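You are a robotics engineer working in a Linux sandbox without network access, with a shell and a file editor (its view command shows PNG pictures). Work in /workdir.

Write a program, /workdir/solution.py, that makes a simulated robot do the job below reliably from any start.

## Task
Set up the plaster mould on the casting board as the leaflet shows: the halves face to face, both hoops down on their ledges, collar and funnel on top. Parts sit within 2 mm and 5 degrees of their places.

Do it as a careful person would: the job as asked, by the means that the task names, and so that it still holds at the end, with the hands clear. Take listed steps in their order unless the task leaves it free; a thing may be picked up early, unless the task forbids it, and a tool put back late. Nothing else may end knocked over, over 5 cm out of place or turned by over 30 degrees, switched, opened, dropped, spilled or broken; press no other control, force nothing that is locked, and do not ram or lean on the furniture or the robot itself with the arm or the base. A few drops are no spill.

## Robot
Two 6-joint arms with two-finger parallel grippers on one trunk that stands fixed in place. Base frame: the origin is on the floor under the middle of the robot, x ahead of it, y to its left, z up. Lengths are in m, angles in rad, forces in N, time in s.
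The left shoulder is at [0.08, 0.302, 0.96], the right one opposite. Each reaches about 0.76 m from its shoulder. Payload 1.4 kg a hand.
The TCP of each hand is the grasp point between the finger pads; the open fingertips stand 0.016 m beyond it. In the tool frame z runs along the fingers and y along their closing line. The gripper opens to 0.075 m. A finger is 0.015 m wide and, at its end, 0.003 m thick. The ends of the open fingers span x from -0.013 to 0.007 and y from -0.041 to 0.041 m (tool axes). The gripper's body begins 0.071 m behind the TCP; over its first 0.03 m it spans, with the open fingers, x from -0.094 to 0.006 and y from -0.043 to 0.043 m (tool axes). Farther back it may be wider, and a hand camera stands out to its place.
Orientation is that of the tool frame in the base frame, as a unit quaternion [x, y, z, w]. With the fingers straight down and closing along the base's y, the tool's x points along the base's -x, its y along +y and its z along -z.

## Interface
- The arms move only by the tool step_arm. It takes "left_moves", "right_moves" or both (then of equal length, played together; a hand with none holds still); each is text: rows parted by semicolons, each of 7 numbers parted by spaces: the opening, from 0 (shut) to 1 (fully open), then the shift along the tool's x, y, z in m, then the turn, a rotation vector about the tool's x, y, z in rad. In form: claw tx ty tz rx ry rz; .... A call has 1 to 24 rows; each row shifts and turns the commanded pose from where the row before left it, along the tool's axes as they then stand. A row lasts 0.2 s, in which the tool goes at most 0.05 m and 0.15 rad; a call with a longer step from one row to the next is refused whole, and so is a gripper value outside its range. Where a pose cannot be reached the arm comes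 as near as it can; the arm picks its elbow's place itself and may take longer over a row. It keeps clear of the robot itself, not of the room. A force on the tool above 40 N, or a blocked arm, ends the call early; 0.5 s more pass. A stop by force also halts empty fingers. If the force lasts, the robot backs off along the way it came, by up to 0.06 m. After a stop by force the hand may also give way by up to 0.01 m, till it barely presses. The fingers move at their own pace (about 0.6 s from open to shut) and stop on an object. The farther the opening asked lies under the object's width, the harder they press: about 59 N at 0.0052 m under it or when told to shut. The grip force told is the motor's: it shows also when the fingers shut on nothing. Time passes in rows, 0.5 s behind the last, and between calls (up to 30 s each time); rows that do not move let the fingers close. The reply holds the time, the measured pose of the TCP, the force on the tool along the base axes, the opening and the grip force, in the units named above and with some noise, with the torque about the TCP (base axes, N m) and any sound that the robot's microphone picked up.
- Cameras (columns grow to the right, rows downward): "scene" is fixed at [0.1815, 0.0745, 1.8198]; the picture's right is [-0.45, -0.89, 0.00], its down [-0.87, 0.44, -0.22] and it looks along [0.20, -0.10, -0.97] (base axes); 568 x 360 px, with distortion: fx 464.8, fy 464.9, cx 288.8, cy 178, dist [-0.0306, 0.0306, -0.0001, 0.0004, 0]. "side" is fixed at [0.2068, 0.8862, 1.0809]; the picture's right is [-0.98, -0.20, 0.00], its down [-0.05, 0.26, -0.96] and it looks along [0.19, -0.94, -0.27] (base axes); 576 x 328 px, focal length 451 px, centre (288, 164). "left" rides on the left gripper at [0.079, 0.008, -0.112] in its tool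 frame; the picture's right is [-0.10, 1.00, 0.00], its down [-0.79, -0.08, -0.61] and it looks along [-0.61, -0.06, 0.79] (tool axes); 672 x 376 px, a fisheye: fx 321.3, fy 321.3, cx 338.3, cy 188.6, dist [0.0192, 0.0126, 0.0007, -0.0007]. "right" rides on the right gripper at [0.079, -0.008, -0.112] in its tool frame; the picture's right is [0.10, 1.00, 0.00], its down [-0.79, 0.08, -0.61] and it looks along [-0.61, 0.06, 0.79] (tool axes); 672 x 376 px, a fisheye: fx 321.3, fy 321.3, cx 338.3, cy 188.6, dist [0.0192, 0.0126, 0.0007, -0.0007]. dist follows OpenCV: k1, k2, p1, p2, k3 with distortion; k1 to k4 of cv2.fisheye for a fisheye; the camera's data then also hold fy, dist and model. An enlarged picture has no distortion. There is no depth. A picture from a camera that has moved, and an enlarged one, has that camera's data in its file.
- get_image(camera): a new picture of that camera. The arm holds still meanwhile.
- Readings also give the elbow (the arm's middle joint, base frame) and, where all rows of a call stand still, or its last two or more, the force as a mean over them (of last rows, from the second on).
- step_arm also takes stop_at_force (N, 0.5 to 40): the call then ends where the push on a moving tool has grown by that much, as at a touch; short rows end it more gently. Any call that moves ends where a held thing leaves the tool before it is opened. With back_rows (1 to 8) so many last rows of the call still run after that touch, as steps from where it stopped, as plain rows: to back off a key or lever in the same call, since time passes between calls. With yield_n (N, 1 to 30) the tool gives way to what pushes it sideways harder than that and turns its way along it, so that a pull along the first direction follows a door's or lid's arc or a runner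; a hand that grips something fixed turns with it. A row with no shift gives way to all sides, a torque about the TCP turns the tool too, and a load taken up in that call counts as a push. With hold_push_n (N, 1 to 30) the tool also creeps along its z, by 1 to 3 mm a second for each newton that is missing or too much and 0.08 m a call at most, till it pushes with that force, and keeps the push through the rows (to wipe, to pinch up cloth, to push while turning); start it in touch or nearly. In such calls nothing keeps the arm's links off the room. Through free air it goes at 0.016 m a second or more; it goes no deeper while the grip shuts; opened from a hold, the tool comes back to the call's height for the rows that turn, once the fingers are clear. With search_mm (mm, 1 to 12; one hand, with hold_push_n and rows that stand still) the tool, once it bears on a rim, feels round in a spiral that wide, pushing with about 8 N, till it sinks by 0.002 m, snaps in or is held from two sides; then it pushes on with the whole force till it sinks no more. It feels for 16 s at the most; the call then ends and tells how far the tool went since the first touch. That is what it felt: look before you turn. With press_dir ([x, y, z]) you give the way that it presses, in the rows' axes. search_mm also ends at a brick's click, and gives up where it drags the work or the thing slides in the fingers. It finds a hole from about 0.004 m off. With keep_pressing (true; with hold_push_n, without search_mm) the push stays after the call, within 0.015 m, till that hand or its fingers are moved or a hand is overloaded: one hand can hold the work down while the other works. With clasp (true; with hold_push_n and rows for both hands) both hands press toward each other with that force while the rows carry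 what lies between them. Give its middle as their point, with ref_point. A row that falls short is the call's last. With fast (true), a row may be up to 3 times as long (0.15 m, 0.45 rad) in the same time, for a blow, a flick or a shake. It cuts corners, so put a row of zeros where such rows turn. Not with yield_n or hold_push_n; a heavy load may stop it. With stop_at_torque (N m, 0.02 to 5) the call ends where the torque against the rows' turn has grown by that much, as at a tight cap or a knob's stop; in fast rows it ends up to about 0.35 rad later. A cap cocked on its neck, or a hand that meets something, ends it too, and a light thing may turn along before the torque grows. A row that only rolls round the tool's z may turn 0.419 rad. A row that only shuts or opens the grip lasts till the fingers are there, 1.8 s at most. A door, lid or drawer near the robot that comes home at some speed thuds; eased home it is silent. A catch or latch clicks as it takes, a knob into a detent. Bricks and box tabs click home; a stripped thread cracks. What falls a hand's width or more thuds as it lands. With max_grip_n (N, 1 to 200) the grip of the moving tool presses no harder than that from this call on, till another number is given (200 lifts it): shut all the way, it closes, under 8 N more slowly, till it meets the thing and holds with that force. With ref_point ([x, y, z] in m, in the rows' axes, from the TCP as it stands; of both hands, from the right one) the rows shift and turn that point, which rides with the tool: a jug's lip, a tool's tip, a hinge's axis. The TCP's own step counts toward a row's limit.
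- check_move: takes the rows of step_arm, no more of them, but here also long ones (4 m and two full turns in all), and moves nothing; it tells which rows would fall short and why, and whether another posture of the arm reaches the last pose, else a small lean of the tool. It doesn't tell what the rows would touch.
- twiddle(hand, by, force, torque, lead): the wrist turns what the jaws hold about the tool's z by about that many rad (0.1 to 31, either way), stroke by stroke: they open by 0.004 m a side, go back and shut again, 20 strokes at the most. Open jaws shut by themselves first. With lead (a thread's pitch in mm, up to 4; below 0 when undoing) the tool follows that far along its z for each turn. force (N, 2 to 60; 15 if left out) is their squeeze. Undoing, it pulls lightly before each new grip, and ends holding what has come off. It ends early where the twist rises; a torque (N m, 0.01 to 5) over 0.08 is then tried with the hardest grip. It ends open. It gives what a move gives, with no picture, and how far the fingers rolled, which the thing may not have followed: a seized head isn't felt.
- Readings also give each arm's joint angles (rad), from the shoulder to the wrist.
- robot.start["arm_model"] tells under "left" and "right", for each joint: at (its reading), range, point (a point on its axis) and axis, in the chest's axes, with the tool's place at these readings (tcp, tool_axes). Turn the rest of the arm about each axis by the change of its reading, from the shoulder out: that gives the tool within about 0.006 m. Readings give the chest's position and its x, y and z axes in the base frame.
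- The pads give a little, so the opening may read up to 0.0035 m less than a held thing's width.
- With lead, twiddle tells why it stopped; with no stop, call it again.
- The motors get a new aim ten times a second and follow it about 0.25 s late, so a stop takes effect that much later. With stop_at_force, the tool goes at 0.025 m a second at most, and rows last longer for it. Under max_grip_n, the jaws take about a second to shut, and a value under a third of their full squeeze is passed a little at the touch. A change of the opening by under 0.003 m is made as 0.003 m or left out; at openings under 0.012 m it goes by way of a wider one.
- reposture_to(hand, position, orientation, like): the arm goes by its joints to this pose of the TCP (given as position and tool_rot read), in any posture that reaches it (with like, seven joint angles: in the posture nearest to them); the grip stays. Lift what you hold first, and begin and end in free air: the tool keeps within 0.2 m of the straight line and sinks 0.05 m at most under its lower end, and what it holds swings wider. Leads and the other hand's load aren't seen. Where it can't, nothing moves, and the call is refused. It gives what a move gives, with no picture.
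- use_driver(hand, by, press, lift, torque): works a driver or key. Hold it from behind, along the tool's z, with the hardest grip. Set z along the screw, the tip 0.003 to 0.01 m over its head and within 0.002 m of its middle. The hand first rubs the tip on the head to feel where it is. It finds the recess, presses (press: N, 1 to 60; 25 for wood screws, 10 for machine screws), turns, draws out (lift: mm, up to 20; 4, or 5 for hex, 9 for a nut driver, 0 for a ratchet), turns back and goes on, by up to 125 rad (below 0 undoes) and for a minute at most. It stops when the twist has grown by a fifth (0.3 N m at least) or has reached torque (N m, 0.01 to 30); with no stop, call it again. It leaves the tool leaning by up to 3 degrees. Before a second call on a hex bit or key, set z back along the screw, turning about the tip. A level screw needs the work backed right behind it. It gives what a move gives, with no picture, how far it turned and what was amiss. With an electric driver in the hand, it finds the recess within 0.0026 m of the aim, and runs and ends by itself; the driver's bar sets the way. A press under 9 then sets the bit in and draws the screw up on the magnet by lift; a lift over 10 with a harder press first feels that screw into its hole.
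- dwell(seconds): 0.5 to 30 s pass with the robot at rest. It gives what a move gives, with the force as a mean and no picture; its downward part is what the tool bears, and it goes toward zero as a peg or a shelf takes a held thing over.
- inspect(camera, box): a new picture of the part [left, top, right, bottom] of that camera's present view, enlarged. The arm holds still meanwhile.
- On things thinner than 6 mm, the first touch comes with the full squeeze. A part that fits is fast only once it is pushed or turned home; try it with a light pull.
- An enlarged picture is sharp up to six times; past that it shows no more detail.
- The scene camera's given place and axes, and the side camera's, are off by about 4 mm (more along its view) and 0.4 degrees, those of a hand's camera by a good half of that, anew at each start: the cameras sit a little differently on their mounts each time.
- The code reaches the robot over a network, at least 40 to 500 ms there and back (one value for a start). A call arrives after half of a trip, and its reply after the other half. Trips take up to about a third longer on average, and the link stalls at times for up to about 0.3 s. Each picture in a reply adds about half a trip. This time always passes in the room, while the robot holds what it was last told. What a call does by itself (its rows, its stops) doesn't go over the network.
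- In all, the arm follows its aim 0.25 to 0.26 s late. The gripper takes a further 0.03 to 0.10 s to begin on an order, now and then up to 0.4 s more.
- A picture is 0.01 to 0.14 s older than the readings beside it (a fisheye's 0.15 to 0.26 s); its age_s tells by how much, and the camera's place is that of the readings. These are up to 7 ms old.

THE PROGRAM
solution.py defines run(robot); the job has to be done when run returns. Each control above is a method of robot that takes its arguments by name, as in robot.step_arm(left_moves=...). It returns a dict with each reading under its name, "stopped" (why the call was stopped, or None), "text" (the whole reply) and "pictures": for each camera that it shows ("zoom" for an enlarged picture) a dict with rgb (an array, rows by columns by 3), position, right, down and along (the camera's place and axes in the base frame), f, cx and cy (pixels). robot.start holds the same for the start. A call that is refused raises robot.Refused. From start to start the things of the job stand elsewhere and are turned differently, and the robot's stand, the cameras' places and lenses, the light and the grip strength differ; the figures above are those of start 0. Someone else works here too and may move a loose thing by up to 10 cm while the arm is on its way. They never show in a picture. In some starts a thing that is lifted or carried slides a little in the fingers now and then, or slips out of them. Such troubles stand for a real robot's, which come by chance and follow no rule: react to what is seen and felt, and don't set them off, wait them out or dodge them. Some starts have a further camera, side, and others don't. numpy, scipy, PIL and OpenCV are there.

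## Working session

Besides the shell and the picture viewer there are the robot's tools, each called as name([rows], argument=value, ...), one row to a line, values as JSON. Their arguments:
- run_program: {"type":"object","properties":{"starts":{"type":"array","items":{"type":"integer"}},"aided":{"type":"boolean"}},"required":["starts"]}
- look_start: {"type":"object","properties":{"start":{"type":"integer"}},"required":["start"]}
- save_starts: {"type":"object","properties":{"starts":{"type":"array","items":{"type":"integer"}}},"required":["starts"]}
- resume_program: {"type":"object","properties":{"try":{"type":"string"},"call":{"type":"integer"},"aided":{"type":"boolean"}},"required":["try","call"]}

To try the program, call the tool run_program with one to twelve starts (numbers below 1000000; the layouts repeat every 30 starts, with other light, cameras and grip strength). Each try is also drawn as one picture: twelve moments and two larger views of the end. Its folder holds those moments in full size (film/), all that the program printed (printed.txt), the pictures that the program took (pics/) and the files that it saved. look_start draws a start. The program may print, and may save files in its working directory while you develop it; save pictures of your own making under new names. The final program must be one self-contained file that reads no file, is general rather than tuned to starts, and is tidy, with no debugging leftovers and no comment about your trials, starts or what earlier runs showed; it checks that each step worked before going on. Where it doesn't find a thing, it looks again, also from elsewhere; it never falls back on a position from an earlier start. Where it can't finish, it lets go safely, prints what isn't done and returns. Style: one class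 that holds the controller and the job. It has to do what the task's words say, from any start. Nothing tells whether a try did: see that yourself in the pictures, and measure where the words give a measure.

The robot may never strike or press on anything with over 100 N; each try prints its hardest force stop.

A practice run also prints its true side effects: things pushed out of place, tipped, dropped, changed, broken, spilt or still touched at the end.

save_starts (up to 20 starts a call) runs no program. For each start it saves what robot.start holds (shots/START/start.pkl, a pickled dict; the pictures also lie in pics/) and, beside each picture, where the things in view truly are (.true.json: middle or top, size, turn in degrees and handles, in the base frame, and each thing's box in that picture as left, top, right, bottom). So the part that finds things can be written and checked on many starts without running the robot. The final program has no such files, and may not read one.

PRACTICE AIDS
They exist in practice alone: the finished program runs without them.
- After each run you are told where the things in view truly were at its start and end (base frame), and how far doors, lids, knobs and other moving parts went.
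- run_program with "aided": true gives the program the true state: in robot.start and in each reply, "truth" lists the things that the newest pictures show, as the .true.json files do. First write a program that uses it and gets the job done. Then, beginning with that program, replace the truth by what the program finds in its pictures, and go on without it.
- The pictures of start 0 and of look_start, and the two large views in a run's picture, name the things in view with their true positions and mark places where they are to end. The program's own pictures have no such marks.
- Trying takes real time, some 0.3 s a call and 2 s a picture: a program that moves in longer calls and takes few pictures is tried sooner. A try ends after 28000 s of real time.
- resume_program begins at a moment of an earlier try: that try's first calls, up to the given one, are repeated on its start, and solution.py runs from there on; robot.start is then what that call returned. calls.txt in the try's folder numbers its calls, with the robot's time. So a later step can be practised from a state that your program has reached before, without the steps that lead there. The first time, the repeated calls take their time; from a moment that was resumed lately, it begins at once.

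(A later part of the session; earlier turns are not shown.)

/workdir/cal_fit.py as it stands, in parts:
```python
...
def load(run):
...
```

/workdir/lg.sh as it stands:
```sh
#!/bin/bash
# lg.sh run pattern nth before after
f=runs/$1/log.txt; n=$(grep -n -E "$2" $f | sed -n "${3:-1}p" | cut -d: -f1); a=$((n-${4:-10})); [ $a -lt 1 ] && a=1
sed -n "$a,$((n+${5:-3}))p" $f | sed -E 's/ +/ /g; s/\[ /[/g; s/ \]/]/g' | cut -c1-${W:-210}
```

run_program(starts=[232,223,238,244,225,234,243,236,237,239,220,221])

```text
start 232: the program ran to its end; ended at 1209 s after 898 calls; force stops 0; side effects: none; picture: runs/065_start232/film.png
truly, at the start (base frame, m): casting board middle [0.651, 0.073, 0.763], turned 5.0 degrees; plaster mould foot middle [0.475, 0.128, 0.763], turned -176.0 degrees; plaster mould half middle [0.464, 0.041, 0.793], turned -155.0 degrees; plaster mould half middle [0.623, -0.109, 0.793], turned -64.0 degrees; blue mould hoop middle [0.494, 0.296, 0.757], turned 156.0 degrees; red mould hoop middle [0.691, 0.268, 0.757], turned -142.0 degrees; plaster mould collar middle [0.524, -0.161, 0.76], turned 21.0 degrees; yellow funnel middle [0.484, -0.063, 0.781], turned -75.0 degrees; funnel holder middle [0.484, -0.063, 0.76], turned -75.0 degrees
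truly, at the end (base frame, m): casting board middle [0.651, 0.073, 0.763], turned 5.0 degrees; plaster mould foot middle [0.65, 0.073, 0.783], turned 5.0 degrees; plaster mould half middle [0.627, 0.071, 0.833], turned -175.0 degrees; plaster mould half middle [0.675, 0.076, 0.833], turned 5.0 degrees; blue mould hoop middle [0.651, 0.073, 0.815], turned -175.0 degrees; red mould hoop middle [0.651, 0.074, 0.849], turned -175.0 degrees; plaster mould collar middle [0.65, 0.073, 0.88], turned 5.0 degrees; yellow funnel middle [0.65, 0.074, 0.9], turned -56.0 degrees
Trouble: the left arm can't reach that far.
Trouble: the left arm can't reach that far.
Trouble: the foot caught on its way down.
Trouble: the foot caught on its way down.
Trouble: the foot caught on its way down.
Trouble: the left arm can't reach that far.
Trouble: the half caught on its way down.
Trouble: the half caught on its way down.
Trouble: the half caught on its way down.
Trouble: the half caught on its way down.
Trouble: the red caught on its way down.
Trouble: the collar caught on its way down.
Trouble: the collar couldn't be lined up.
The mould is set up.

start 223: the program ran to its end; ended at 658 s after 419 calls; force stops 0; side effects: none; picture: runs/065_start223/film.png
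truly, at the start (base frame, m): casting board middle [0.563, 0.16, 0.763], turned 91.0 degrees; plaster mould foot middle [0.381, 0.31, 0.763], turned 77.0 degrees; plaster mould half middle [0.52, -0.068, 0.793], turned -150.0 degrees; plaster mould half middle [0.624, -0.059, 0.793], turned -91.0 degrees; blue mould hoop middle [0.483, 0.32, 0.757], turned -93.0 degrees; red mould hoop middle [0.615, 0.308, 0.757], turned -79.0 degrees; plaster mould collar middle [0.417, 0.177, 0.76], turned -167.0 degrees; yellow funnel middle [0.404, 0.013, 0.781], turned -68.0 degrees; funnel holder middle [0.404, 0.013, 0.76], turned -68.0 degrees
truly, at the end (base frame, m): casting board middle [0.563, 0.16, 0.763], turned 91.0 degrees; plaster mould foot middle [0.563, 0.16, 0.783], turned -90.0 degrees; plaster mould half middle [0.563, 0.136, 0.833], turned -90.0 degrees; plaster mould half middle [0.563, 0.184, 0.833], turned 90.0 degrees; blue mould hoop middle [0.563, 0.16, 0.815], turned 90.0 degrees; red mould hoop middle [0.563, 0.16, 0.849], turned -90.0 degrees; plaster mould collar middle [0.562, 0.16, 0.88], turned 90.0 degrees; yellow funnel middle [0.562, 0.16, 0.9], turned 0.0 degrees
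Trouble: the foot isn't where it was.
The mould is set up.

start 238: the program ran to its end; ended at 578 s after 395 calls; force stops 0; side effects: none; picture: runs/065_start238/film.png
truly, at the start (base frame, m): casting board middle [0.521, -0.079, 0.763], turned -86.0 degrees; plaster mould foot middle [0.418, 0.087, 0.763], turned 97.0 degrees; plaster mould half middle [0.422, -0.323, 0.793], turned 53.0 degrees; plaster mould half middle [0.626, -0.24, 0.793], turned -3.0 degrees; blue mould hoop middle [0.548, 0.186, 0.757], turned 19.0 degrees; red mould hoop middle [0.592, 0.089, 0.757], turned -165.0 degrees; plaster mould collar middle [0.539, -0.269, 0.76], turned -88.0 degrees; yellow funnel middle [0.404, -0.192, 0.781], turned -82.0 degrees; funnel holder middle [0.404, -0.192, 0.76], turned -82.0 degrees; brass thumb nut middle [0.67, 0.467, 0.757], turned 90.0 degrees
truly, at the end (base frame, m): casting board middle [0.521, -0.079, 0.763], turned -86.0 degrees; plaster mould foot middle [0.521, -0.079, 0.783], turned 93.0 degrees; plaster mould half middle [0.52, -0.055, 0.833], turned 93.0 degrees; plaster mould half middle [0.522, -0.103, 0.833], turned -87.0 degrees; blue mould hoop middle [0.521, -0.079, 0.815], turned -87.0 degrees; red mould hoop middle [0.521, -0.079, 0.849], turned 93.0 degrees; plaster mould collar middle [0.521, -0.079, 0.88], turned -86.0 degrees; yellow funnel middle [0.521, -0.079, 0.9], turned 21.0 degrees
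Trouble: the blue caught on its way down.
Trouble: the funnel caught on its way down.
The mould is set up.

start 244: the program ran to its end; ended at 520 s after 348 calls; force stops 0; side effects: none; picture: runs/065_start244/film.png
truly, at the start (base frame, m): casting board middle [0.548, 0.007, 0.763], turned -167.0 degrees; plaster mould foot middle [0.362, 0.182, 0.763], turned -138.0 degrees; plaster mould half middle [0.456, -0.137, 0.793], turned 171.0 degrees; plaster mould half middle [0.588, -0.163, 0.793], turned -37.0 degrees; blue mould hoop middle [0.526, 0.161, 0.757], turned -91.0 degrees; red mould hoop middle [0.587, 0.357, 0.757], turned -169.0 degrees; plaster mould collar middle [0.35, 0.077, 0.76], turned 7.0 degrees; yellow funnel middle [0.398, -0.012, 0.781], turned -104.0 degrees; funnel holder middle [0.398, -0.012, 0.76], turned -104.0 degrees
truly, at the end (base frame, m): casting board middle [0.548, 0.007, 0.763], turned -167.0 degrees; plaster mould foot middle [0.548, 0.006, 0.783], turned -167.0 degrees; plaster mould half middle [0.524, 0.001, 0.833], turned -167.0 degrees; plaster mould half middle [0.571, 0.012, 0.833], turned 13.0 degrees; blue mould hoop middle [0.547, 0.007, 0.815], turned 13.0 degrees; red mould hoop middle [0.548, 0.007, 0.849], turned -167.0 degrees; plaster mould collar middle [0.548, 0.007, 0.88], turned 13.0 degrees; yellow funnel middle [0.548, 0.007, 0.9], turned -49.0 degrees
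Trouble: the foot caught on its way down.
Trouble: the half isn't where it was.
The mould is set up.

start 225: the program ran to its end; ended at 439 s after 306 calls; force stops 0; side effects: none; picture: runs/065_start225/film.png
truly, at the start (base frame, m): casting board middle [0.469, -0.075, 0.763], turned -159.0 degrees; plaster mould foot middle [0.337, 0.194, 0.763], turned 75.0 degrees; plaster mould half middle [0.381, -0.32, 0.793], turned -84.0 degrees; plaster mould half middle [0.319, 0.038, 0.793], turned -156.0 degrees; blue mould hoop middle [0.522, 0.079, 0.757], turned -128.0 degrees; red mould hoop middle [0.474, 0.227, 0.757], turned -57.0 degrees; plaster mould collar middle [0.474, -0.213, 0.76], turned 152.0 degrees; yellow funnel middle [0.321, -0.151, 0.781], turned -54.0 degrees; funnel holder middle [0.321, -0.151, 0.76], turned -54.0 degrees; plaster mould leaflet middle [0.702, 0.039, 0.883], turned -89.0 degrees
truly, at the end (base frame, m): casting board middle [0.469, -0.075, 0.763], turned -159.0 degrees; plaster mould foot middle [0.469, -0.075, 0.783], turned 20.0 degrees; plaster mould half middle [0.491, -0.066, 0.833], turned 21.0 degrees; plaster mould half middle [0.446, -0.083, 0.833], turned -159.0 degrees; blue mould hoop middle [0.468, -0.075, 0.815], turned -159.0 degrees; red mould hoop middle [0.468, -0.075, 0.849], turned 21.0 degrees; plaster mould collar middle [0.469, -0.075, 0.88], turned -160.0 degrees; yellow funnel middle [0.469, -0.076, 0.9], turned 37.0 degrees
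Trouble: the foot isn't where it was.
The mould is set up.

start 234: the program ran to its end; ended at 429 s after 316 calls; force stops 0; side effects: none; picture: runs/065_start234/film.png
truly, at the start (base frame, m): casting board middle [0.474, -0.043, 0.763], turned -163.0 degrees; plaster mould foot middle [0.395, 0.113, 0.763], turned -117.0 degrees; plaster mould half middle [0.313, -0.048, 0.793], turned -140.0 degrees; plaster mould half middle [0.504, -0.269, 0.793], turned 77.0 degrees; blue mould hoop middle [0.298, 0.157, 0.757], turned -90.0 degrees; red mould hoop middle [0.43, 0.27, 0.757], turned 117.0 degrees; plaster mould collar middle [0.417, -0.275, 0.76], turned 105.0 degrees; yellow funnel middle [0.308, -0.198, 0.781], turned -112.0 degrees; funnel holder middle [0.308, -0.198, 0.76], turned -112.0 degrees
truly, at the end (base frame, m): casting board middle [0.474, -0.043, 0.763], turned -163.0 degrees; plaster mould foot middle [0.474, -0.043, 0.783], turned -163.0 degrees; plaster mould half middle [0.451, -0.05, 0.833], turned -163.0 degrees; plaster mould half middle [0.497, -0.036, 0.833], turned 17.0 degrees; blue mould hoop middle [0.474, -0.043, 0.815], turned -163.0 degrees; red mould hoop middle [0.474, -0.043, 0.849], turned -163.0 degrees; plaster mould collar middle [0.474, -0.043, 0.88], turned -163.0 degrees; yellow funnel middle [0.474, -0.043, 0.9], turned 165.0 degrees
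The mould is set up.

start 243: the program ran to its end; ended at 663 s after 357 calls; force stops 0; side effects: none; picture: runs/065_start243/film.png
truly, at the start (base frame, m): casting board middle [0.482, -0.064, 0.763], turned 15.0 degrees; plaster mould foot middle [0.351, 0.171, 0.763], turned 41.0 degrees; plaster mould half middle [0.547, -0.2, 0.793], turned 84.0 degrees; plaster mould half middle [0.626, -0.26, 0.793], turned 19.0 degrees; blue mould hoop middle [0.484, 0.134, 0.757], turned -67.0 degrees; red mould hoop middle [0.605, 0.105, 0.757], turned -157.0 degrees; plaster mould collar middle [0.454, -0.209, 0.76], turned -122.0 degrees; yellow funnel middle [0.349, -0.228, 0.781], turned -99.0 degrees; funnel holder middle [0.349, -0.228, 0.76], turned -99.0 degrees; brass thumb nut middle [0.62, 0.467, 0.757], turned 90.0 degrees
truly, at the end (base frame, m): casting board middle [0.482, -0.064, 0.763], turned 15.0 degrees; plaster mould foot middle [0.482, -0.064, 0.783], turned 15.0 degrees; plaster mould half middle [0.505, -0.058, 0.833], turned 15.0 degrees; plaster mould half middle [0.459, -0.07, 0.833], turned -165.0 degrees; blue mould hoop middle [0.482, -0.064, 0.815], turned 15.0 degrees; red mould hoop middle [0.481, -0.064, 0.849], turned -165.0 degrees; plaster mould collar middle [0.481, -0.064, 0.88], turned -165.0 degrees; yellow funnel middle [0.481, -0.064, 0.9], turned -167.0 degrees; funnel holder middle [0.348, -0.228, 0.76], turned -99.0 degrees
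Trouble: the foot isn't where it was.
Trouble: the foot isn't where it was.
Trouble: the collar isn't where it was.
The mould is set up.

start 236: the program ran to its end; ended at 672 s after 374 calls; force stops 0; side effects: none; picture: runs/065_start236/film.png
truly, at the start (base frame, m): casting board middle [0.534, 0.084, 0.763], turned 6.0 degrees; plaster mould foot middle [0.365, 0.23, 0.763], turned 23.0 degrees; plaster mould half middle [0.564, -0.076, 0.793], turned 99.0 degrees; plaster mould half middle [0.353, 0.043, 0.793], turned 69.0 degrees; blue mould hoop middle [0.566, 0.243, 0.757], turned -99.0 degrees; red mould hoop middle [0.587, 0.361, 0.757], turned 98.0 degrees; plaster mould collar middle [0.43, -0.177, 0.76], turned 179.0 degrees; yellow funnel middle [0.352, -0.05, 0.781], turned -77.0 degrees; funnel holder middle [0.352, -0.05, 0.76], turned -77.0 degrees
truly, at the end (base frame, m): casting board middle [0.534, 0.084, 0.763], turned 6.0 degrees; plaster mould foot middle [0.534, 0.084, 0.783], turned 6.0 degrees; plaster mould half middle [0.557, 0.086, 0.833], turned 6.0 degrees; plaster mould half middle [0.51, 0.081, 0.833], turned -174.0 degrees; blue mould hoop middle [0.534, 0.083, 0.815], turned 6.0 degrees; red mould hoop middle [0.534, 0.084, 0.849], turned -175.0 degrees; plaster mould collar middle [0.533, 0.084, 0.88], turned -174.0 degrees; yellow funnel middle [0.533, 0.084, 0.9], turned -23.0 degrees
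Trouble: the fingers didn't close on the half.
The mould is set up.

start 237: the program ran to its end; ended at 490 s after 338 calls; force stops 0; side effects: none; picture: runs/065_start237/film.png
truly, at the start (base frame, m): casting board middle [0.434, -0.004, 0.763], turned 5.0 degrees; plaster mould foot middle [0.322, 0.275, 0.763], turned -13.0 degrees; plaster mould half middle [0.4, -0.231, 0.793], turned -60.0 degrees; plaster mould half middle [0.577, -0.276, 0.793], turned 3.0 degrees; blue mould hoop middle [0.273, 0.154, 0.757], turned -83.0 degrees; red mould hoop middle [0.461, 0.178, 0.757], turned 71.0 degrees; plaster mould collar middle [0.266, 0.02, 0.76], turned 57.0 degrees; yellow funnel middle [0.252, -0.183, 0.781], turned -89.0 degrees; funnel holder middle [0.252, -0.183, 0.76], turned -89.0 degrees; plaster mould leaflet middle [0.694, 0.027, 0.883], turned -83.0 degrees
truly, at the end (base frame, m): casting board middle [0.434, -0.004, 0.763], turned 5.0 degrees; plaster mould foot middle [0.433, -0.004, 0.783], turned 4.0 degrees; plaster mould half middle [0.457, -0.003, 0.833], turned 4.0 degrees; plaster mould half middle [0.409, -0.006, 0.833], turned -175.0 degrees; blue mould hoop middle [0.433, -0.004, 0.815], turned -176.0 degrees; red mould hoop middle [0.433, -0.005, 0.849], turned 4.0 degrees; plaster mould collar middle [0.433, -0.004, 0.88], turned -175.0 degrees; yellow funnel middle [0.433, -0.004, 0.9], turned -38.0 degrees; brass thumb nut middle [0.52, 0.517, 0.757], turned 90.0 degrees
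The mould is set up.

start 239: the program ran to its end; ended at 461 s after 332 calls; force stops 0; side effects: none; picture: runs/065_start239/film.png
truly, at the start (base frame, m): casting board middle [0.389, 0.044, 0.763], turned -124.0 degrees; plaster mould foot middle [0.439, 0.336, 0.763], turned 113.0 degrees; plaster mould half middle [0.516, -0.111, 0.793], turned -91.0 degrees; plaster mould half middle [0.491, -0.208, 0.793], turned 97.0 degrees; blue mould hoop middle [0.466, 0.215, 0.757], turned -91.0 degrees; red mould hoop middle [0.552, 0.096, 0.757], turned -93.0 degrees; plaster mould collar middle [0.387, -0.207, 0.76], turned 145.0 degrees; yellow funnel middle [0.41, -0.11, 0.781], turned -106.0 degrees; funnel holder middle [0.41, -0.11, 0.76], turned -106.0 degrees
truly, at the end (base frame, m): casting board middle [0.389, 0.044, 0.763], turned -124.0 degrees; plaster mould foot middle [0.389, 0.043, 0.783], turned 57.0 degrees; plaster mould half middle [0.402, 0.064, 0.833], turned 57.0 degrees; plaster mould half middle [0.375, 0.023, 0.833], turned -123.0 degrees; blue mould hoop middle [0.389, 0.044, 0.815], turned -123.0 degrees; red mould hoop middle [0.389, 0.044, 0.849], turned -123.0 degrees; plaster mould collar middle [0.389, 0.043, 0.88], turned -124.0 degrees; yellow funnel middle [0.388, 0.043, 0.9], turned -146.0 degrees
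Trouble: the blue caught on its way down.
The mould is set up.

start 220: the program ran to its end; ended at 482 s after 350 calls; force stops 0; side effects: none; picture: runs/065_start220/film.png
truly, at the start (base frame, m): casting board middle [0.478, 0.031, 0.763], turned -123.0 degrees; plaster mould foot middle [0.317, 0.213, 0.763], turned -147.0 degrees; plaster mould half middle [0.509, -0.159, 0.793], turned -129.0 degrees; plaster mould half middle [0.31, -0.016, 0.793], turned -32.0 degrees; blue mould hoop middle [0.424, 0.21, 0.757], turned -91.0 degrees; red mould hoop middle [0.527, 0.193, 0.757], turned 75.0 degrees; plaster mould collar middle [0.399, -0.199, 0.76], turned 176.0 degrees; yellow funnel middle [0.298, -0.12, 0.781], turned -102.0 degrees; funnel holder middle [0.298, -0.12, 0.76], turned -102.0 degrees; brass thumb nut middle [0.57, 0.567, 0.757], turned 90.0 degrees; brass thumb nut middle [0.63, 0.567, 0.757], turned 90.0 degrees; plaster mould leaflet middle [0.725, -0.023, 0.883], turned -90.0 degrees
truly, at the end (base frame, m): casting board middle [0.478, 0.031, 0.763], turned -123.0 degrees; plaster mould foot middle [0.479, 0.031, 0.783], turned -123.0 degrees; plaster mould half middle [0.465, 0.011, 0.833], turned -123.0 degrees; plaster mould half middle [0.491, 0.051, 0.833], turned 57.0 degrees; blue mould hoop middle [0.478, 0.03, 0.815], turned -123.0 degrees; red mould hoop middle [0.478, 0.03, 0.849], turned -123.0 degrees; plaster mould collar middle [0.479, 0.031, 0.88], turned -123.0 degrees; yellow funnel middle [0.479, 0.031, 0.9], turned -75.0 degrees
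Trouble: the foot isn't where it was.
The mould is set up.

start 221: the program ran to its end; ended at 566 s after 378 calls; force stops 0; side effects: none; picture: runs/065_start221/film.png
truly, at the start (base frame, m): casting board middle [0.427, -0.021, 0.763], turned -89.0 degrees; plaster mould foot middle [0.298, 0.027, 0.763], turned -7.0 degrees; plaster mould half middle [0.542, -0.046, 0.793], turned -1.0 degrees; plaster mould half middle [0.429, -0.2, 0.793], turned -51.0 degrees; blue mould hoop middle [0.394, 0.139, 0.757], turned 146.0 degrees; red mould hoop middle [0.519, 0.123, 0.757], turned -135.0 degrees; plaster mould collar middle [0.313, -0.254, 0.76], turned -24.0 degrees; yellow funnel middle [0.331, -0.162, 0.781], turned -104.0 degrees; funnel holder middle [0.331, -0.162, 0.76], turned -104.0 degrees; plaster mould leaflet middle [0.693, -0.096, 0.883], turned -89.0 degrees
truly, at the end (base frame, m): casting board middle [0.427, -0.021, 0.763], turned -89.0 degrees; plaster mould foot middle [0.427, -0.021, 0.783], turned 91.0 degrees; plaster mould half middle [0.428, -0.045, 0.833], turned -89.0 degrees; plaster mould half middle [0.426, 0.003, 0.833], turned 91.0 degrees; blue mould hoop middle [0.427, -0.021, 0.815], turned 91.0 degrees; red mould hoop middle [0.427, -0.021, 0.849], turned -89.0 degrees; plaster mould collar middle [0.427, -0.021, 0.88], turned 91.0 degrees; yellow funnel middle [0.427, -0.022, 0.9], turned -14.0 degrees
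The mould is set up.
```

```bash
cd /workdir; grep -E "PLAN|PLACE|TROUBLE|lower [0-9]+->2 |SEATED|SET DOWN|offsets" runs/065_start232/log.txt | sed -E 's/ +/ /g' | cut -c1-170; for r in 238 244 239; do grep -B4 -E "TROUBLE.*caught" runs/065_start$r/log.txt | grep -E "lower|TROUBLE|settle" | sed -E 's/ +/ /g' | cut -c1-170; done
```

```text
[ 7.5] PLAN foot left cost 22.9 lean 18 width 58 grip [34.53 0. 21.61] spot (array([0.53, 0.17]), 15) 7.1s
[ 28.0] PLAN foot left cost 24.0 lean 6 width 58 grip [28.16 0. 21.96] spot (array([0.55, 0.4 ]), 120) 6.9s
[ 49.5] SET DOWN foot [0.525, 0.425] 120
[ 69.2] PLAN foot left cost 8.5 lean 48 width 58 grip [-14.05 -0. 19.35] spot None 0.3s
[ 99.0] PLACE foot 1
[ 107.6] TROUBLE the left arm can't reach that far 
[ 112.2] SET DOWN foot [0.575, 0.2] 15
[ 130.7] PLAN foot left cost 8.4 lean 48 width 58 grip [14.05 0. 19.35] spot None 0.4s
[ 149.9] PLACE foot 0
[ 174.9] lower 10->2 [0.23 0.96 0.29] j3 0.57
[ 174.9] TROUBLE the left arm can't reach that far 
[ 179.2] SET DOWN foot [0.575, 0.2] 15
[ 197.6] PLAN foot left cost 10.4 lean 48 width 58 grip [14.05 0. 19.35] spot None 0.2s
[ 220.1] PLACE foot 0
[ 241.9] lower 10->2 (-0.0 0.1 -0.7) (1.0 -0.5 -0.3) [-0.23 -0.33 0.03] j3 0.76
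[ 251.4] TROUBLE the foot caught on its way down 
[ 255.3] PLACE foot 0
[ 280.9] lower 10->2 (0.7 -0.8 -0.7) (-3.2 1.6 -4.2) [ 0.39 0.73 -0.1 ] j3 0.61
[ 291.4] TROUBLE the foot caught on its way down 
[ 295.3] PLACE foot 0
[ 320.1] lower 10->2 (-0.5 0.4 -1.1) (-2.8 1.2 -3.7) [ 0.31 0.67 -0.04] j3 0.61
[ 329.9] TROUBLE the foot caught on its way down 
[ 333.7] SET DOWN foot [0.55, 0.4] 165
[ 352.5] PLAN foot left cost 10.4 lean 48 width 58 grip [-14.05 -0. 19.35] spot None 0.1s
[ 374.7] PLACE foot 1
[ 388.6] TROUBLE the left arm can't reach that far 
[ 393.2] SET DOWN foot [0.575, 0.4] 165
[ 412.2] PLAN foot left cost 12.4 lean 48 width 58 grip [-14.05 -0. 19.35] spot None 0.2s
[ 431.9] PLACE foot 1
[ 451.4] lower 10->2 (0.3 -1.0 0.7) (0.9 -0.7 0.3) [-0.13 -0.42 -0. ] j3 0.75
[ 463.3] SEATED foot
[ 463.3] PLAN half left cost 11.7 lean 48 width 46 grip [ 7.95 -0. 71.35] spot None 0.4s
[ 486.2] PLACE half 0
[ 517.7] lower 10->2 (-0.2 0.2 -3.7) (-3.1 1.9 -5.0) [0.39 0.7 0.02] j3 1.08
[ 527.7] TROUBLE the half caught on its way down 
[ 531.6] PLACE half 0
[ 555.4] lower 10->2 (-0.8 -0.4 0.7) (-0.8 0.2 -1.1) [ 0.15 0.04 -0.02] j3 1.07
[ 566.7] SEATED half
[ 566.7] PLAN half right cost 29.6 lean 36 width 42 grip [ -3.05 -20.7 72.47] spot (array([0.53, 0.05]), -75) 0.2s
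[ 586.5] PLAN half right cost 29.6 lean 36 width 42 grip [ -3.05 -20.7 72.47] spot (array([0.53, 0.05]), -75) 0.2s
[ 606.0] SET DOWN half [0.525, 0.05] -75
[ 623.3] PLAN half left cost 10.0 lean 60 width 46 grip [ 0.07 0. 73. ] spot None 0.0s
[ 657.7] PLACE half 0
[ 685.1] lower 10->2 (-3.7 2.4 -4.3) (-4.5 1.9 -4.7) [0.38 0.92 0. ] j3 1.02
[ 694.9] TROUBLE the half caught on its way down 
[ 699.1] PLACE half 0
[ 724.6] lower 10->2 (-4.5 1.8 -5.6) (-5.8 2.3 -9.4) [ 0.63 1.44 -0.01] j3 1.03
[ 724.6] TROUBLE the half caught on its way down 
[ 728.7] PLACE half 0
[ 749.3] lower 10->2 (-1.2 1.2 -2.5) (-2.5 1.1 -4.8) [ 0.08 0.65 -0.09] j3 0.93
[ 760.7] TROUBLE the half caught on its way down 
[ 764.8] SET DOWN half [0.575, 0.2] -45
[ 789.1] PLAN half left cost 16.1 lean 60 width 46 grip [ 0.07 0. 73. ] spot None 0.4s
[ 809.2] PLACE half 0
[ 834.7] lower 10->2 (-2.0 1.1 -3.9) (-0.7 0.0 -1.4) [-0.06 0.13 0.19] j3 1.02
[ 843.8] SEATED half
[ 843.8] PLAN blue left cost 5.5 lean 48 width 59 grip [15.95 -0. 20.35] spot None 0.1s
[ 868.1] PLACE blue 1
[ 899.0] lower 38->2 (-0.5 0.1 -0.7) (-0.2 0.3 -2.3) (0.0 -0.3 -1.2) (0.0 -0.2 -1.8) (0.1 -0.3 -1.8) (0.5 -0.5 -0.0) [-0.01 -0.05 -0.01] j3 1.03
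[ 915.8] SEATED blue
[ 915.8] PLAN red left cost 7.4 lean 48 width 53 grip [-25.95 0. 20.35] spot None 0.1s
[ 943.2] PLACE red 0
[ 956.9] lower 32->2 (-1.6 -0.9 -1.1) (-2.6 -0.5 -7.3) [ 0.25 0.8 -0.28] j3 1.01
[ 956.9] TROUBLE the red caught on its way down 
[ 960.8] PLACE red 0
[ 979.3] lower 32->2 (-1.0 0.7 -0.4) (-1.0 0.1 -0.6) (-1.0 0.3 -0.9) (-0.9 0.2 -0.6) (-0.7 0.0 -0.7) [ 0.01 0.07 -0.05] j3 1.04
[ 985.8] SEATED red
[ 985.8] PLAN collar right cost 21.1 lean 30 width 46 grip [-14. 0. 20.93] spot (array([0.5 , 0.08]), 30) 0.8s
[1020.7] SET DOWN collar [0.5, 0.05] 15
[1039.5] PLAN collar left cost 6.0 lean 48 width 46 grip [-25.95 0. 19.35] spot None 0.2s
[1074.2] PLACE collar 0
[1092.6] lower 10->2 (-2.2 0.7 -3.5) (-0.2 0.6 -0.1) [0.22 0.23 0.11] j3 1.01
[1093.8] TROUBLE the collar caught on its way down 
[1098.5] PLACE collar 0
[1108.0] TROUBLE the collar couldn't be lined up 
[1112.6] PLACE collar 0
[1139.8] lower 10->2 (-1.5 0.5 -2.7) (-1.6 1.0 -5.7) [ 0.37 0.45 -0.12] j3 0.96
[1155.3] SEATED collar
[1155.3] PLAN funnel left cost 5.4 lean 54 width 52 grip [-4.58 4.58 46.7 ] spot None 0.3s
[1178.4] PLACE funnel 1
[1194.6] lower 18->2 (-0.1 -0.5 -1.3) (-0.4 0.3 -0.7) (0.3 0.0 0.1) [-0.02 0.08 0.02] j3 1.15
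[1200.7] SEATED funnel
[1208.9] left offsets [-0.1 0.82 0.18 -1.79 -0.59 -0.57] base [-2.68 3.48 0.6 0.07 -1.43 0.12] mount [-0.93 1.67 -0.88 0.24 0.07 0.16] drag [1.43 1.04 1.01 1.2 1.42 1.27]
[1208.9] right offsets [ 0.63 0.04 0.39 -1.5 2.39 -0.5 ] base [-0.1 5.32 0.13 -0.03 -1.13 0.03] mount [ 2.03 1.32 0.69 -0.04 0.25 -0.12] drag [1.22 1.02 0.88 1.24 1. 1.14
[ 309.7] settle 1.4 -> 0.6 in 2 [-0.37 0.35 0.2 -0.06 -0.11 -0.28]
[ 314.3] lower 38->2 (-1.0 0.8 -3.0) (-1.1 1.0 -6.7) [ 0.17 0.19 -0.13] j3 0.84
[ 314.3] TROUBLE the blue caught on its way down 
[ 531.5] settle 2.9 -> 0.3 in 1 [-0. -0.13 -0.2 -0.13 0.25 0.05]
[ 536.0] lower 18->2 (-0.6 0.1 -1.1) (-3.3 -1.5 -6.4) [-0.4 0.83 0.02] j3 1.09
[ 536.0] TROUBLE the funnel caught on its way down 
[ 73.4] settle 2.7 -> 0.5 in 2 [ 0.26 0.28 0.65 0.1 0.16 -0.01]
[ 76.2] lower 10->2 (-2.5 -3.6 -6.5) [-0.69 0.71 -0.09] j3 1.15
[ 76.2] TROUBLE the foot caught on its way down 
[ 272.4] settle 1.3 -> 0.7 in 2 [-0.36 0.31 0.39 -0.04 0.4 -0.43]
[ 276.6] lower 38->2 (-0.9 -0.8 -1.6) (-0.8 -0.2 -7.3) [ 0.09 0.21 -0.13] j3 1.44
[ 276.6] TROUBLE the blue caught on its way down 
```

```bash
cd /workdir; W=200 ./lg.sh 065_start244 "foot caught" 1 8 1; cat > /tmp/lagev.py <<'EOF'
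import pickle,sys,numpy as np
sys.path.insert(0,'/workdir')
np.set_printoptions(precision=1,suppress=True,linewidth=200)
L=pickle.load(open(f'/workdir/runs/{sys.argv[1]}/lags.pkl','rb'));a,b=float(sys.argv[2]),float(sys.argv[3])
for l in L:
    if a<=l['t']<=b:
        print('%.1f'%l['t'],'want',(l['path'][-1]-l['start'])*1e3,'got',(l['read']-l['before'])*1e3,'aim-read',(l['aim']-l['read'])*1e3,'free',int(l['free']),len(l['path']))
EOF
python3 /tmp/lagev.py 065_start244 62 77; echo; W=200 ./lg.sh 065_start232 "foot caught" 1 7 0;  python3 /tmp/lagev.py 065_start232 238 252; W=200 ./lg.sh 065_start232 "collar caught" 1 5 12
```

```text
[57.7] PLACE foot 0
[63.2] look#15 1.8s tool [1.6 0.49 1.08 0.13 -0.15 -0.06] doubt 0.5 board:279/0.96 foot*:252/0.93 blue:118/0.98 slid [0.05 -0.03 -0.15 -0. -0.13 0.03]
[63.2] settle 1.7 -> 1.7 in 0 [-0.54 -1.24 -2.48 -0.33 0.13 -0.35]
[69.2] lower 32->10 (1.6 1.1 1.6) (0.9 1.0 1.1) (-0.1 0.2 0.2) (1.9 1.2 2.3) [0.27 -0.39 -0.11] j3 1.16
[70.4] look#16 1.5s tool [-0.15 0.08 -0.35 -0.02 0.02 0.01] doubt 0.4 board:352/0.97 foot*:249/0.92 blue:204/0.99 slid [0.04 -0.01 -0.12 0.01 -0.1 0.01]
[73.4] settle 2.7 -> 0.5 in 2 [0.26 0.28 0.65 0.1 0.16 -0.01]
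[74.6] look#17 1.7s tool [-0.19 0.25 -0.31 0.03 0.04 0.03] doubt 0.4 board:345/0.97 foot*:244/0.91 blue:202/0.99 slid [-0.04 -0.01 -0.1 0. -0.11 0.]
[76.2] lower 10->2 (-2.5 -3.6 -6.5) [-0.69 0.71 -0.09] j3 1.15
[76.2] TROUBLE the foot caught on its way down 
[76.2] ^^^ widths [0.075, 0.0578] tool [[0.228, 0.506, 1.074], [0.544, -0.001, 0.803]]
62.0 want [-450.1    3.4  -94.    90.8   33.    55.3] got [-450.1    1.5  -92.3   92.9   29.3   56.3] aim-read [ -2.9  12.9 -14.7  -8.    7.    5.1] free 1 13
65.2 want [  0.7  10.7  11.1 -15.8   6.2   4.4] got [  6.1   8.3  21.3 -17.6   4.5   8.9] aim-read [ 3.5 12.4 -0.8 -5.3  5.9  2.6] free 1 3
66.6 want [  1.    9.5   0.2 -14.5   1.7  -4.3] got [ -0.3  10.5   0.5 -10.5   0.   -6.8] aim-read [ 3.5 10.6 -5.  -8.7  6.  -4.3] free 1 2
67.9 want [  1.1   6.4   8.2 -20.    1.7   1.3] got [  0.9   7.6   6.4 -18.5   1.5   3.5] aim-read [ 3.4 10.4  5.3 -7.4  5.2  4.4] free 1 2
69.2 want [  0.6   6.6   9.8 -17.3   0.3  -0.8] got [  0.7   7.8  14.2 -14.8  -1.   -3.7] aim-read [ 3.  10.3  1.6 -8.1  1.  -3.9] free 1 2
72.3 want [  0.    0.    0.  -10.4   0.   -3.9] got [-1.1 -1.3 -0.2 -6.8 -0.6 -0.9] aim-read [-0.7 -6.5 -4.3 -8.8  0.6 -6.7] free 1 2
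73.4 want [ 0.  -3.2  0.   0.   2.7  2.1] got [-0.1 -2.4 -2.1  2.   3.8  2.1] aim-read [  0.1 -27.5  -2.4  -1.8   4.8   5.7] free 1 1
76.2 want [-1.5  9.8 -5.9 -1.  -2.8  0.7] got [ -4.3   3.8 -11.7  -4.9  -6.    2.5] aim-read [-5.2 19.3 -7.4 -3.5 -2.8  3.5] free 0 1

[237.8] settle 2.5 -> 0.5 in 1 [-0.21 -0.45 0.24 -0.13 0.04 -0.15]
[239.0] look#42 1.3s tool [-0.16 -0.11 -0.18 0.03 0.02 -0.02] doubt 0.3 board:206/0.93 foot*:236/0.94 slid [-0.02 -0. -0.02 0.01 -0. -0.01]
[241.9] lower 10->2 (-0.0 0.1 -0.7) (1.0 -0.5 -0.3) [-0.23 -0.33 0.03] j3 0.76
[243.1] look#43 1.2s tool [0.19 -0.06 0.47 -0.01 -0.06 0.] doubt 0.4 board:207/0.94 foot*:199/0.92 slid [0.02 0. -0.05 0. 0.07 -0.01]
[246.7] settle 0.8 -> 4.2 in 3 [-3.69 1.12 -3.59 0.34 0.82 0.02]
[247.8] look#44 1.5s tool [0.12 0.02 0.29 0.01 -0.04 0.01] doubt 0.3 board:204/0.94 foot*:175/0.79 slid [0.3 0. 0.34 -0.01 -0.42 0.01]
[251.4] settle 4.3 -> 4.5 in 3 [-4.18 0.93 -2.85 0.22 1.1 -0.06]
[251.4] TROUBLE the foot caught on its way down 
240.6 want [ -0.4   4.9   5.7 -11.4  -3.5   0. ] got [ 2.4  9.4 -4.3 -3.5 -1.8 -0.4] aim-read [ -2.4   6.8  14.6 -14.4  -8.8   0.4] free 0 2
241.9 want [ -0.8   7.8   5.2 -15.1  -2.5   0.2] got [-3.   8.8 -1.  -3.4 -2.2 -1.7] aim-read [ -4.1   8.7  11.2 -17.3  -6.5   1.7] free 0 2
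244.5 want [0.  0.  0.  0.  0.  4.9] got [  1.8   3.5 -30.3  21.8   0.8   5. ] aim-read [  0.2 -12.5   8.8 -10.2  -0.8   6.3] free 1 1
245.6 want [ -0.5  -7.5  44.5 -38.5  -2.2  -4.6] got [ -3.8  -9.3  37.7 -46.5  -3.6  -4.4] aim-read [ -2.7 -27.6   8.7  -1.3  -5.1  -6.8] free 1 1
246.7 want [ 1.7  0.2  7.6  7.   1.  -1.5] got [ 5.7  1.6 -0.2 -1.7  1.5 -2.8] aim-read [  4.2 -10.6   9.1  11.2   6.2  -5.2] free 1 1
249.3 want [ -0.2   8.5 -15.4  30.6  -3.3   3.8] got [ -1.3  10.  -24.8  24.   -0.5   2.6] aim-read [ -0.5   9.4 -10.5  10.3  -7.9   7.4] free 1 1
250.4 want [ 0.  -0.6  8.5  7.3 -3.   2.3] got [-0.2 -1.5  0.4  0.4 -1.1 -0.2] aim-read [  0.2 -28.2   9.8  10.3  -7.3   7.6] free 1 1
251.4 want [ 0.1  0.   8.2  6.9 -2.4  2.4] got [ -0.7  -0.8   8.4 -13.    2.8  -0.2] aim-read [ 0.7 -8.2  5.2 18.5 -9.1  7.9] free 1 1
[1089.0] likeliest collar merit 35 guess [0]
[1089.0] look#174 1.5s tool [0.04 0.12 -0.03 -0.01 0.01 0.03] doubt 0.5 board:107/0.97 half:115/0.78 blue:76/0.95 red:158/0.86 collar*:57/0.72 slid [0.02 -0. 0.06 -0. -0.04 -0.01]
[1092.6] lower 10->2 (-2.2 0.7 -3.5) (-0.2 0.6 -0.1) [0.22 0.23 0.11] j3 1.01
[1093.8] likeliest collar merit 55 guess [3]
[1093.8] look#175 2.0s tool [0.02 0.01 0.13 -0. -0.01 -0.] doubt 0.5 board:101/0.97 half:79/0.84 blue:78/0.94 red:118/0.92 collar*:95/0.76 slid [-7.81 -0.12 -5.51 -0.04 -15.7 0.02]
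[1093.8] TROUBLE the collar caught on its way down 
[1093.8] ^^^ widths [0.0456, 0.0676] tool [[0.628, 0.074, 0.893], [0.223, -0.504, 1.069]]
[1098.5] likeliest collar merit 66 guess [2]
[1098.5] look#176 1.5s tool [0.26 0.3 -0.06 -0.01 -0.02 0.07] doubt 0.7 half:57/0.71 half:93/0.93 red:48/0.92 collar*:84/0.86 slid [5.44 0.06 4.02 0.1 11.82 0.04]
[1098.5] PLACE collar 0
[1102.2] look#177 1.2s tool [-0.08 -0.39 0.69 -0.03 -0.06 -0.04] doubt 0.5 board:80/0.94 half:44/0.79 half:132/0.90 red:171/0.96 collar*:68/0.76 slid [-0. -0.02 0.17 0.06 0.01 -0.13]
[1102.2] settle 1.2 -> 1.2 in 0 [-0.8 0.83 0.59 0.09 -0.25 0.05]
[1106.8] lower 30->10 (0.7 -0.2 2.4) (-1.7 0.8 -1.7) (0.2 -0.2 -0.2) [-0.11 0.07 -0.09] j3 0.81
[1108.0] likeliest collar merit 40 guess [3]
[1108.0] look#178 1.6s tool [-0.25 0.06 -0.02 0.03 0.03 -0.01] doubt 0.5 board:113/0.97 half:110/0.87 blue:65/0.95 red:142/0.94 collar*:86/0.70 slid [-7.94 -0.03 -4.48 0.05 -17.76 -0.05]
[1108.0] TROUBLE the collar couldn't be lined up 
[1108.0] ^^^ widths [0.0456, 0.0676] tool [[0.628, 0.075, 0.901], [0.223, -0.504, 1.069]]
[1112.6] likeliest collar merit 60 guess [4]
```

```bash
cd /workdir; W=230 ./lg.sh 065_start232 "PLACE collar" 1 4 48 | grep -v "^.*settle" ; cat mont.py | head -20
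```

```text
[1067.4] look#170 1.1s tool [-0.34 -0.23 -0.31 0.03 0.04 -0.05] doubt 0.7 board:59/0.67 foot:21/0.66 half:31/0.88 blue:21/0.88 collar:132/0.96 funnel:44/0.91
[1074.2] look#171 1.2s tool [0.23 0.05 0.37 -0.02 -0.05 0.02] doubt 0.7 board:27/0.73 half:47/0.84 blue:48/0.94 red:20/0.66 collar*:106/0.96 funnel:54/0.86 slid [-0.42 -0.02 0.23 -0.14 -0.08 0.15]
[1074.2] picked width 45.6 force 30.5 in-hand off [0.36 -0.02 1.03 -0.14 0.12 0.15]
[1074.2] PLACE collar 0
[1080.1] look#172 1.3s tool [0.14 -0.54 0.33 -0.06 -0.05 -0.04] doubt 0.6 board:58/0.95 half:68/0.80 half:131/0.89 red:172/0.97 collar*:73/0.83 slid [0.16 -0. 0.2 -0.03 -0.16 0.03]
[1084.8] lower 30->10 (2.4 -1.3 3.2) (2.2 -1.2 1.9) (0.8 -0.7 0.8) [-0.08 -0.15 -0.05] j3 0.98
[1085.9] likeliest collar merit 40 guess [0]
[1085.9] look#173 1.6s tool [-0.2 -0.09 -0.47 0.03 0.06 -0.05] doubt 0.5 board:112/0.97 half:111/0.76 blue:75/0.95 red:154/0.91 collar*:55/0.71 slid [-0.12 -0. -0.01 -0.01 -0. -0.02]
[1089.0] likeliest collar merit 35 guess [0]
[1089.0] look#174 1.5s tool [0.04 0.12 -0.03 -0.01 0.01 0.03] doubt 0.5 board:107/0.97 half:115/0.78 blue:76/0.95 red:158/0.86 collar*:57/0.72 slid [0.02 -0. 0.06 -0. -0.04 -0.01]
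[1092.6] lower 10->2 (-2.2 0.7 -3.5) (-0.2 0.6 -0.1) [0.22 0.23 0.11] j3 1.01
[1093.8] likeliest collar merit 55 guess [3]
[1093.8] look#175 2.0s tool [0.02 0.01 0.13 -0. -0.01 -0.] doubt 0.5 board:101/0.97 half:79/0.84 blue:78/0.94 red:118/0.92 collar*:95/0.76 slid [-7.81 -0.12 -5.51 -0.04 -15.7 0.02]
[1093.8] TROUBLE the collar caught on its way down 
[1093.8] ^^^ widths [0.0456, 0.0676] tool [[0.628, 0.074, 0.893], [0.223, -0.504, 1.069]]
[1098.5] likeliest collar merit 66 guess [2]
[1098.5] look#176 1.5s tool [0.26 0.3 -0.06 -0.01 -0.02 0.07] doubt 0.7 half:57/0.71 half:93/0.93 red:48/0.92 collar*:84/0.86 slid [5.44 0.06 4.02 0.1 11.82 0.04]
[1098.5] PLACE collar 0
[1102.2] look#177 1.2s tool [-0.08 -0.39 0.69 -0.03 -0.06 -0.04] doubt 0.5 board:80/0.94 half:44/0.79 half:132/0.90 red:171/0.96 collar*:68/0.76 slid [-0. -0.02 0.17 0.06 0.01 -0.13]
[1106.8] lower 30->10 (0.7 -0.2 2.4) (-1.7 0.8 -1.7) (0.2 -0.2 -0.2) [-0.11 0.07 -0.09] j3 0.81
[1108.0] likeliest collar merit 40 guess [3]
[1108.0] look#178 1.6s tool [-0.25 0.06 -0.02 0.03 0.03 -0.01] doubt 0.5 board:113/0.97 half:110/0.87 blue:65/0.95 red:142/0.94 collar*:86/0.70 slid [-7.94 -0.03 -4.48 0.05 -17.76 -0.05]
[1108.0] TROUBLE the collar couldn't be lined up 
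[1108.0] ^^^ widths [0.0456, 0.0676] tool [[0.628, 0.075, 0.901], [0.223, -0.504, 1.069]]
[1112.6] likeliest collar merit 60 guess [4]
[1112.6] look#179 1.7s tool [0.11 -0.13 -0.5 -0. 0.02 -0.] doubt 0.6 board:42/0.93 half:71/0.83 half:115/0.95 red:115/0.97 collar*:76/0.85 slid [8.05 0.02 3.75 -0.07 22.1 0.11]
[1112.6] PLACE collar 0
[1117.0] likeliest collar merit 53 guess [0]
[1117.0] look#180 1.8s tool [-0.23 -0.34 -0.1 0. 0.03 -0.05] doubt 0.5 board:66/0.94 half:68/0.77 half:129/0.89 red:173/0.90 collar*:71/0.83 slid [-1. 0. -0.55 -0.06 -1.46 0.08]
[1124.3] lower 30->10 (-0.0 0.3 -0.9) (-0.5 0.4 2.2) (1.1 -0.5 1.3) [-0.12 -0.27 -0.] j3 0.95
[1125.5] likeliest collar merit 35 guess [3]
[1125.5] look#181 1.8s tool [-0.07 -0. 0.3 0. -0.01 -0.01] doubt 0.5 board:109/0.97 half:111/0.72 blue:66/0.91 red:153/0.86 collar*:58/0.74 slid [0.01 -0. 0.05 -0.02 -0.08 0.05]
[1131.0] likeliest collar merit 40 guess [3]
[1131.0] look#182 1.5s tool [0.01 0.03 0.14 0.01 -0. -0.01] doubt 0.5 board:116/0.97 half:111/0.72 blue:66/0.94 red:155/0.85 collar*:59/0.73 slid [0.03 -0. 0.01 -0. 0.04 0.01]
[1136.5] likeliest collar merit 36 guess [0]
[1136.5] look#183 1.4s tool [0.04 -0.37 0.27 -0.05 -0.02 -0.05] doubt 0.5 board:101/0.96 half:116/0.65 blue:57/0.95 red:157/0.85 collar*:56/0.72 slid [0.06 -0. 0.06 -0.01 0.03 0.03]
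[1139.8] lower 10->2 (-1.5 0.5 -2.7) (-1.6 1.0 -5.7) [0.37 0.45 -0.12] j3 0.96
[1141.0] likeliest collar merit 48 guess [1]
[1141.0] look#184 1.8s tool [0.06 -0.03 0.23 -0.01 -0.03 0.01] doubt 0.5 board:99/0.97 half:117/0.87 blue:64/0.95 red:127/0.89 collar*:58/0.74 slid [0.09 -0. 0.06 -0. 0.1 0.01]
[1146.6] likeliest collar merit 35 guess [0]
[1146.6] look#185 1.8s tool [-0.01 -0.03 0.09 0. -0.01 -0.01] doubt 0.5 board:106/0.97 half:95/0.80 blue:76/0.82 red:122/0.89 collar*:59/0.74 slid [0.02 -0. 0. -0.01 0.05 0.02]
[1154.1] released at [0.87 -0.14 3.93 0.09 0.38 0.19]
[1155.3] look#186 1.1s tool [0.05 0.01 0.33 0. -0.03 -0.01] doubt 0.6 board:74/0.94 half:82/0.92 red:140/0.93 collar:172/0.90
[1155.3] likeliest collar merit 142 guess [0]
import sys,cv2,numpy as np
def mont(files,cols,out,scale=1.0):
    ims=[cv2.imread(f) if isinstance(f,str) else f for f in files]
    ims=[cv2.resize(i,None,fx=scale,fy=scale,interpolation=cv2.INTER_CUBIC if scale>1 else cv2.INTER_AREA) for i in ims]
    h=max(i.shape[0] for i in ims);w=max(i.shape[1] for i in ims)
    rows=(len(ims)+cols-1)//cols
    M=np.zeros((rows*h,cols*w,3),np.uint8)
    for k,i in enumerate(ims):
        M[k//cols*h:k//cols*h+i.shape[0],k%cols*w:k%cols*w+i.shape[1]]=i
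    cv2.imwrite(out,M)
if __name__=='__main__':
    mont(sys.argv[4:],int(sys.argv[2]),sys.argv[1],float(sys.argv[3]))
```

```bash
cd /workdir/runs/065_start232; python3 ../../mont.py /tmp/m.png 2 1.0 o174.jpg o175.jpg o176.jpg o178.jpg
```

```text
(no output)
```

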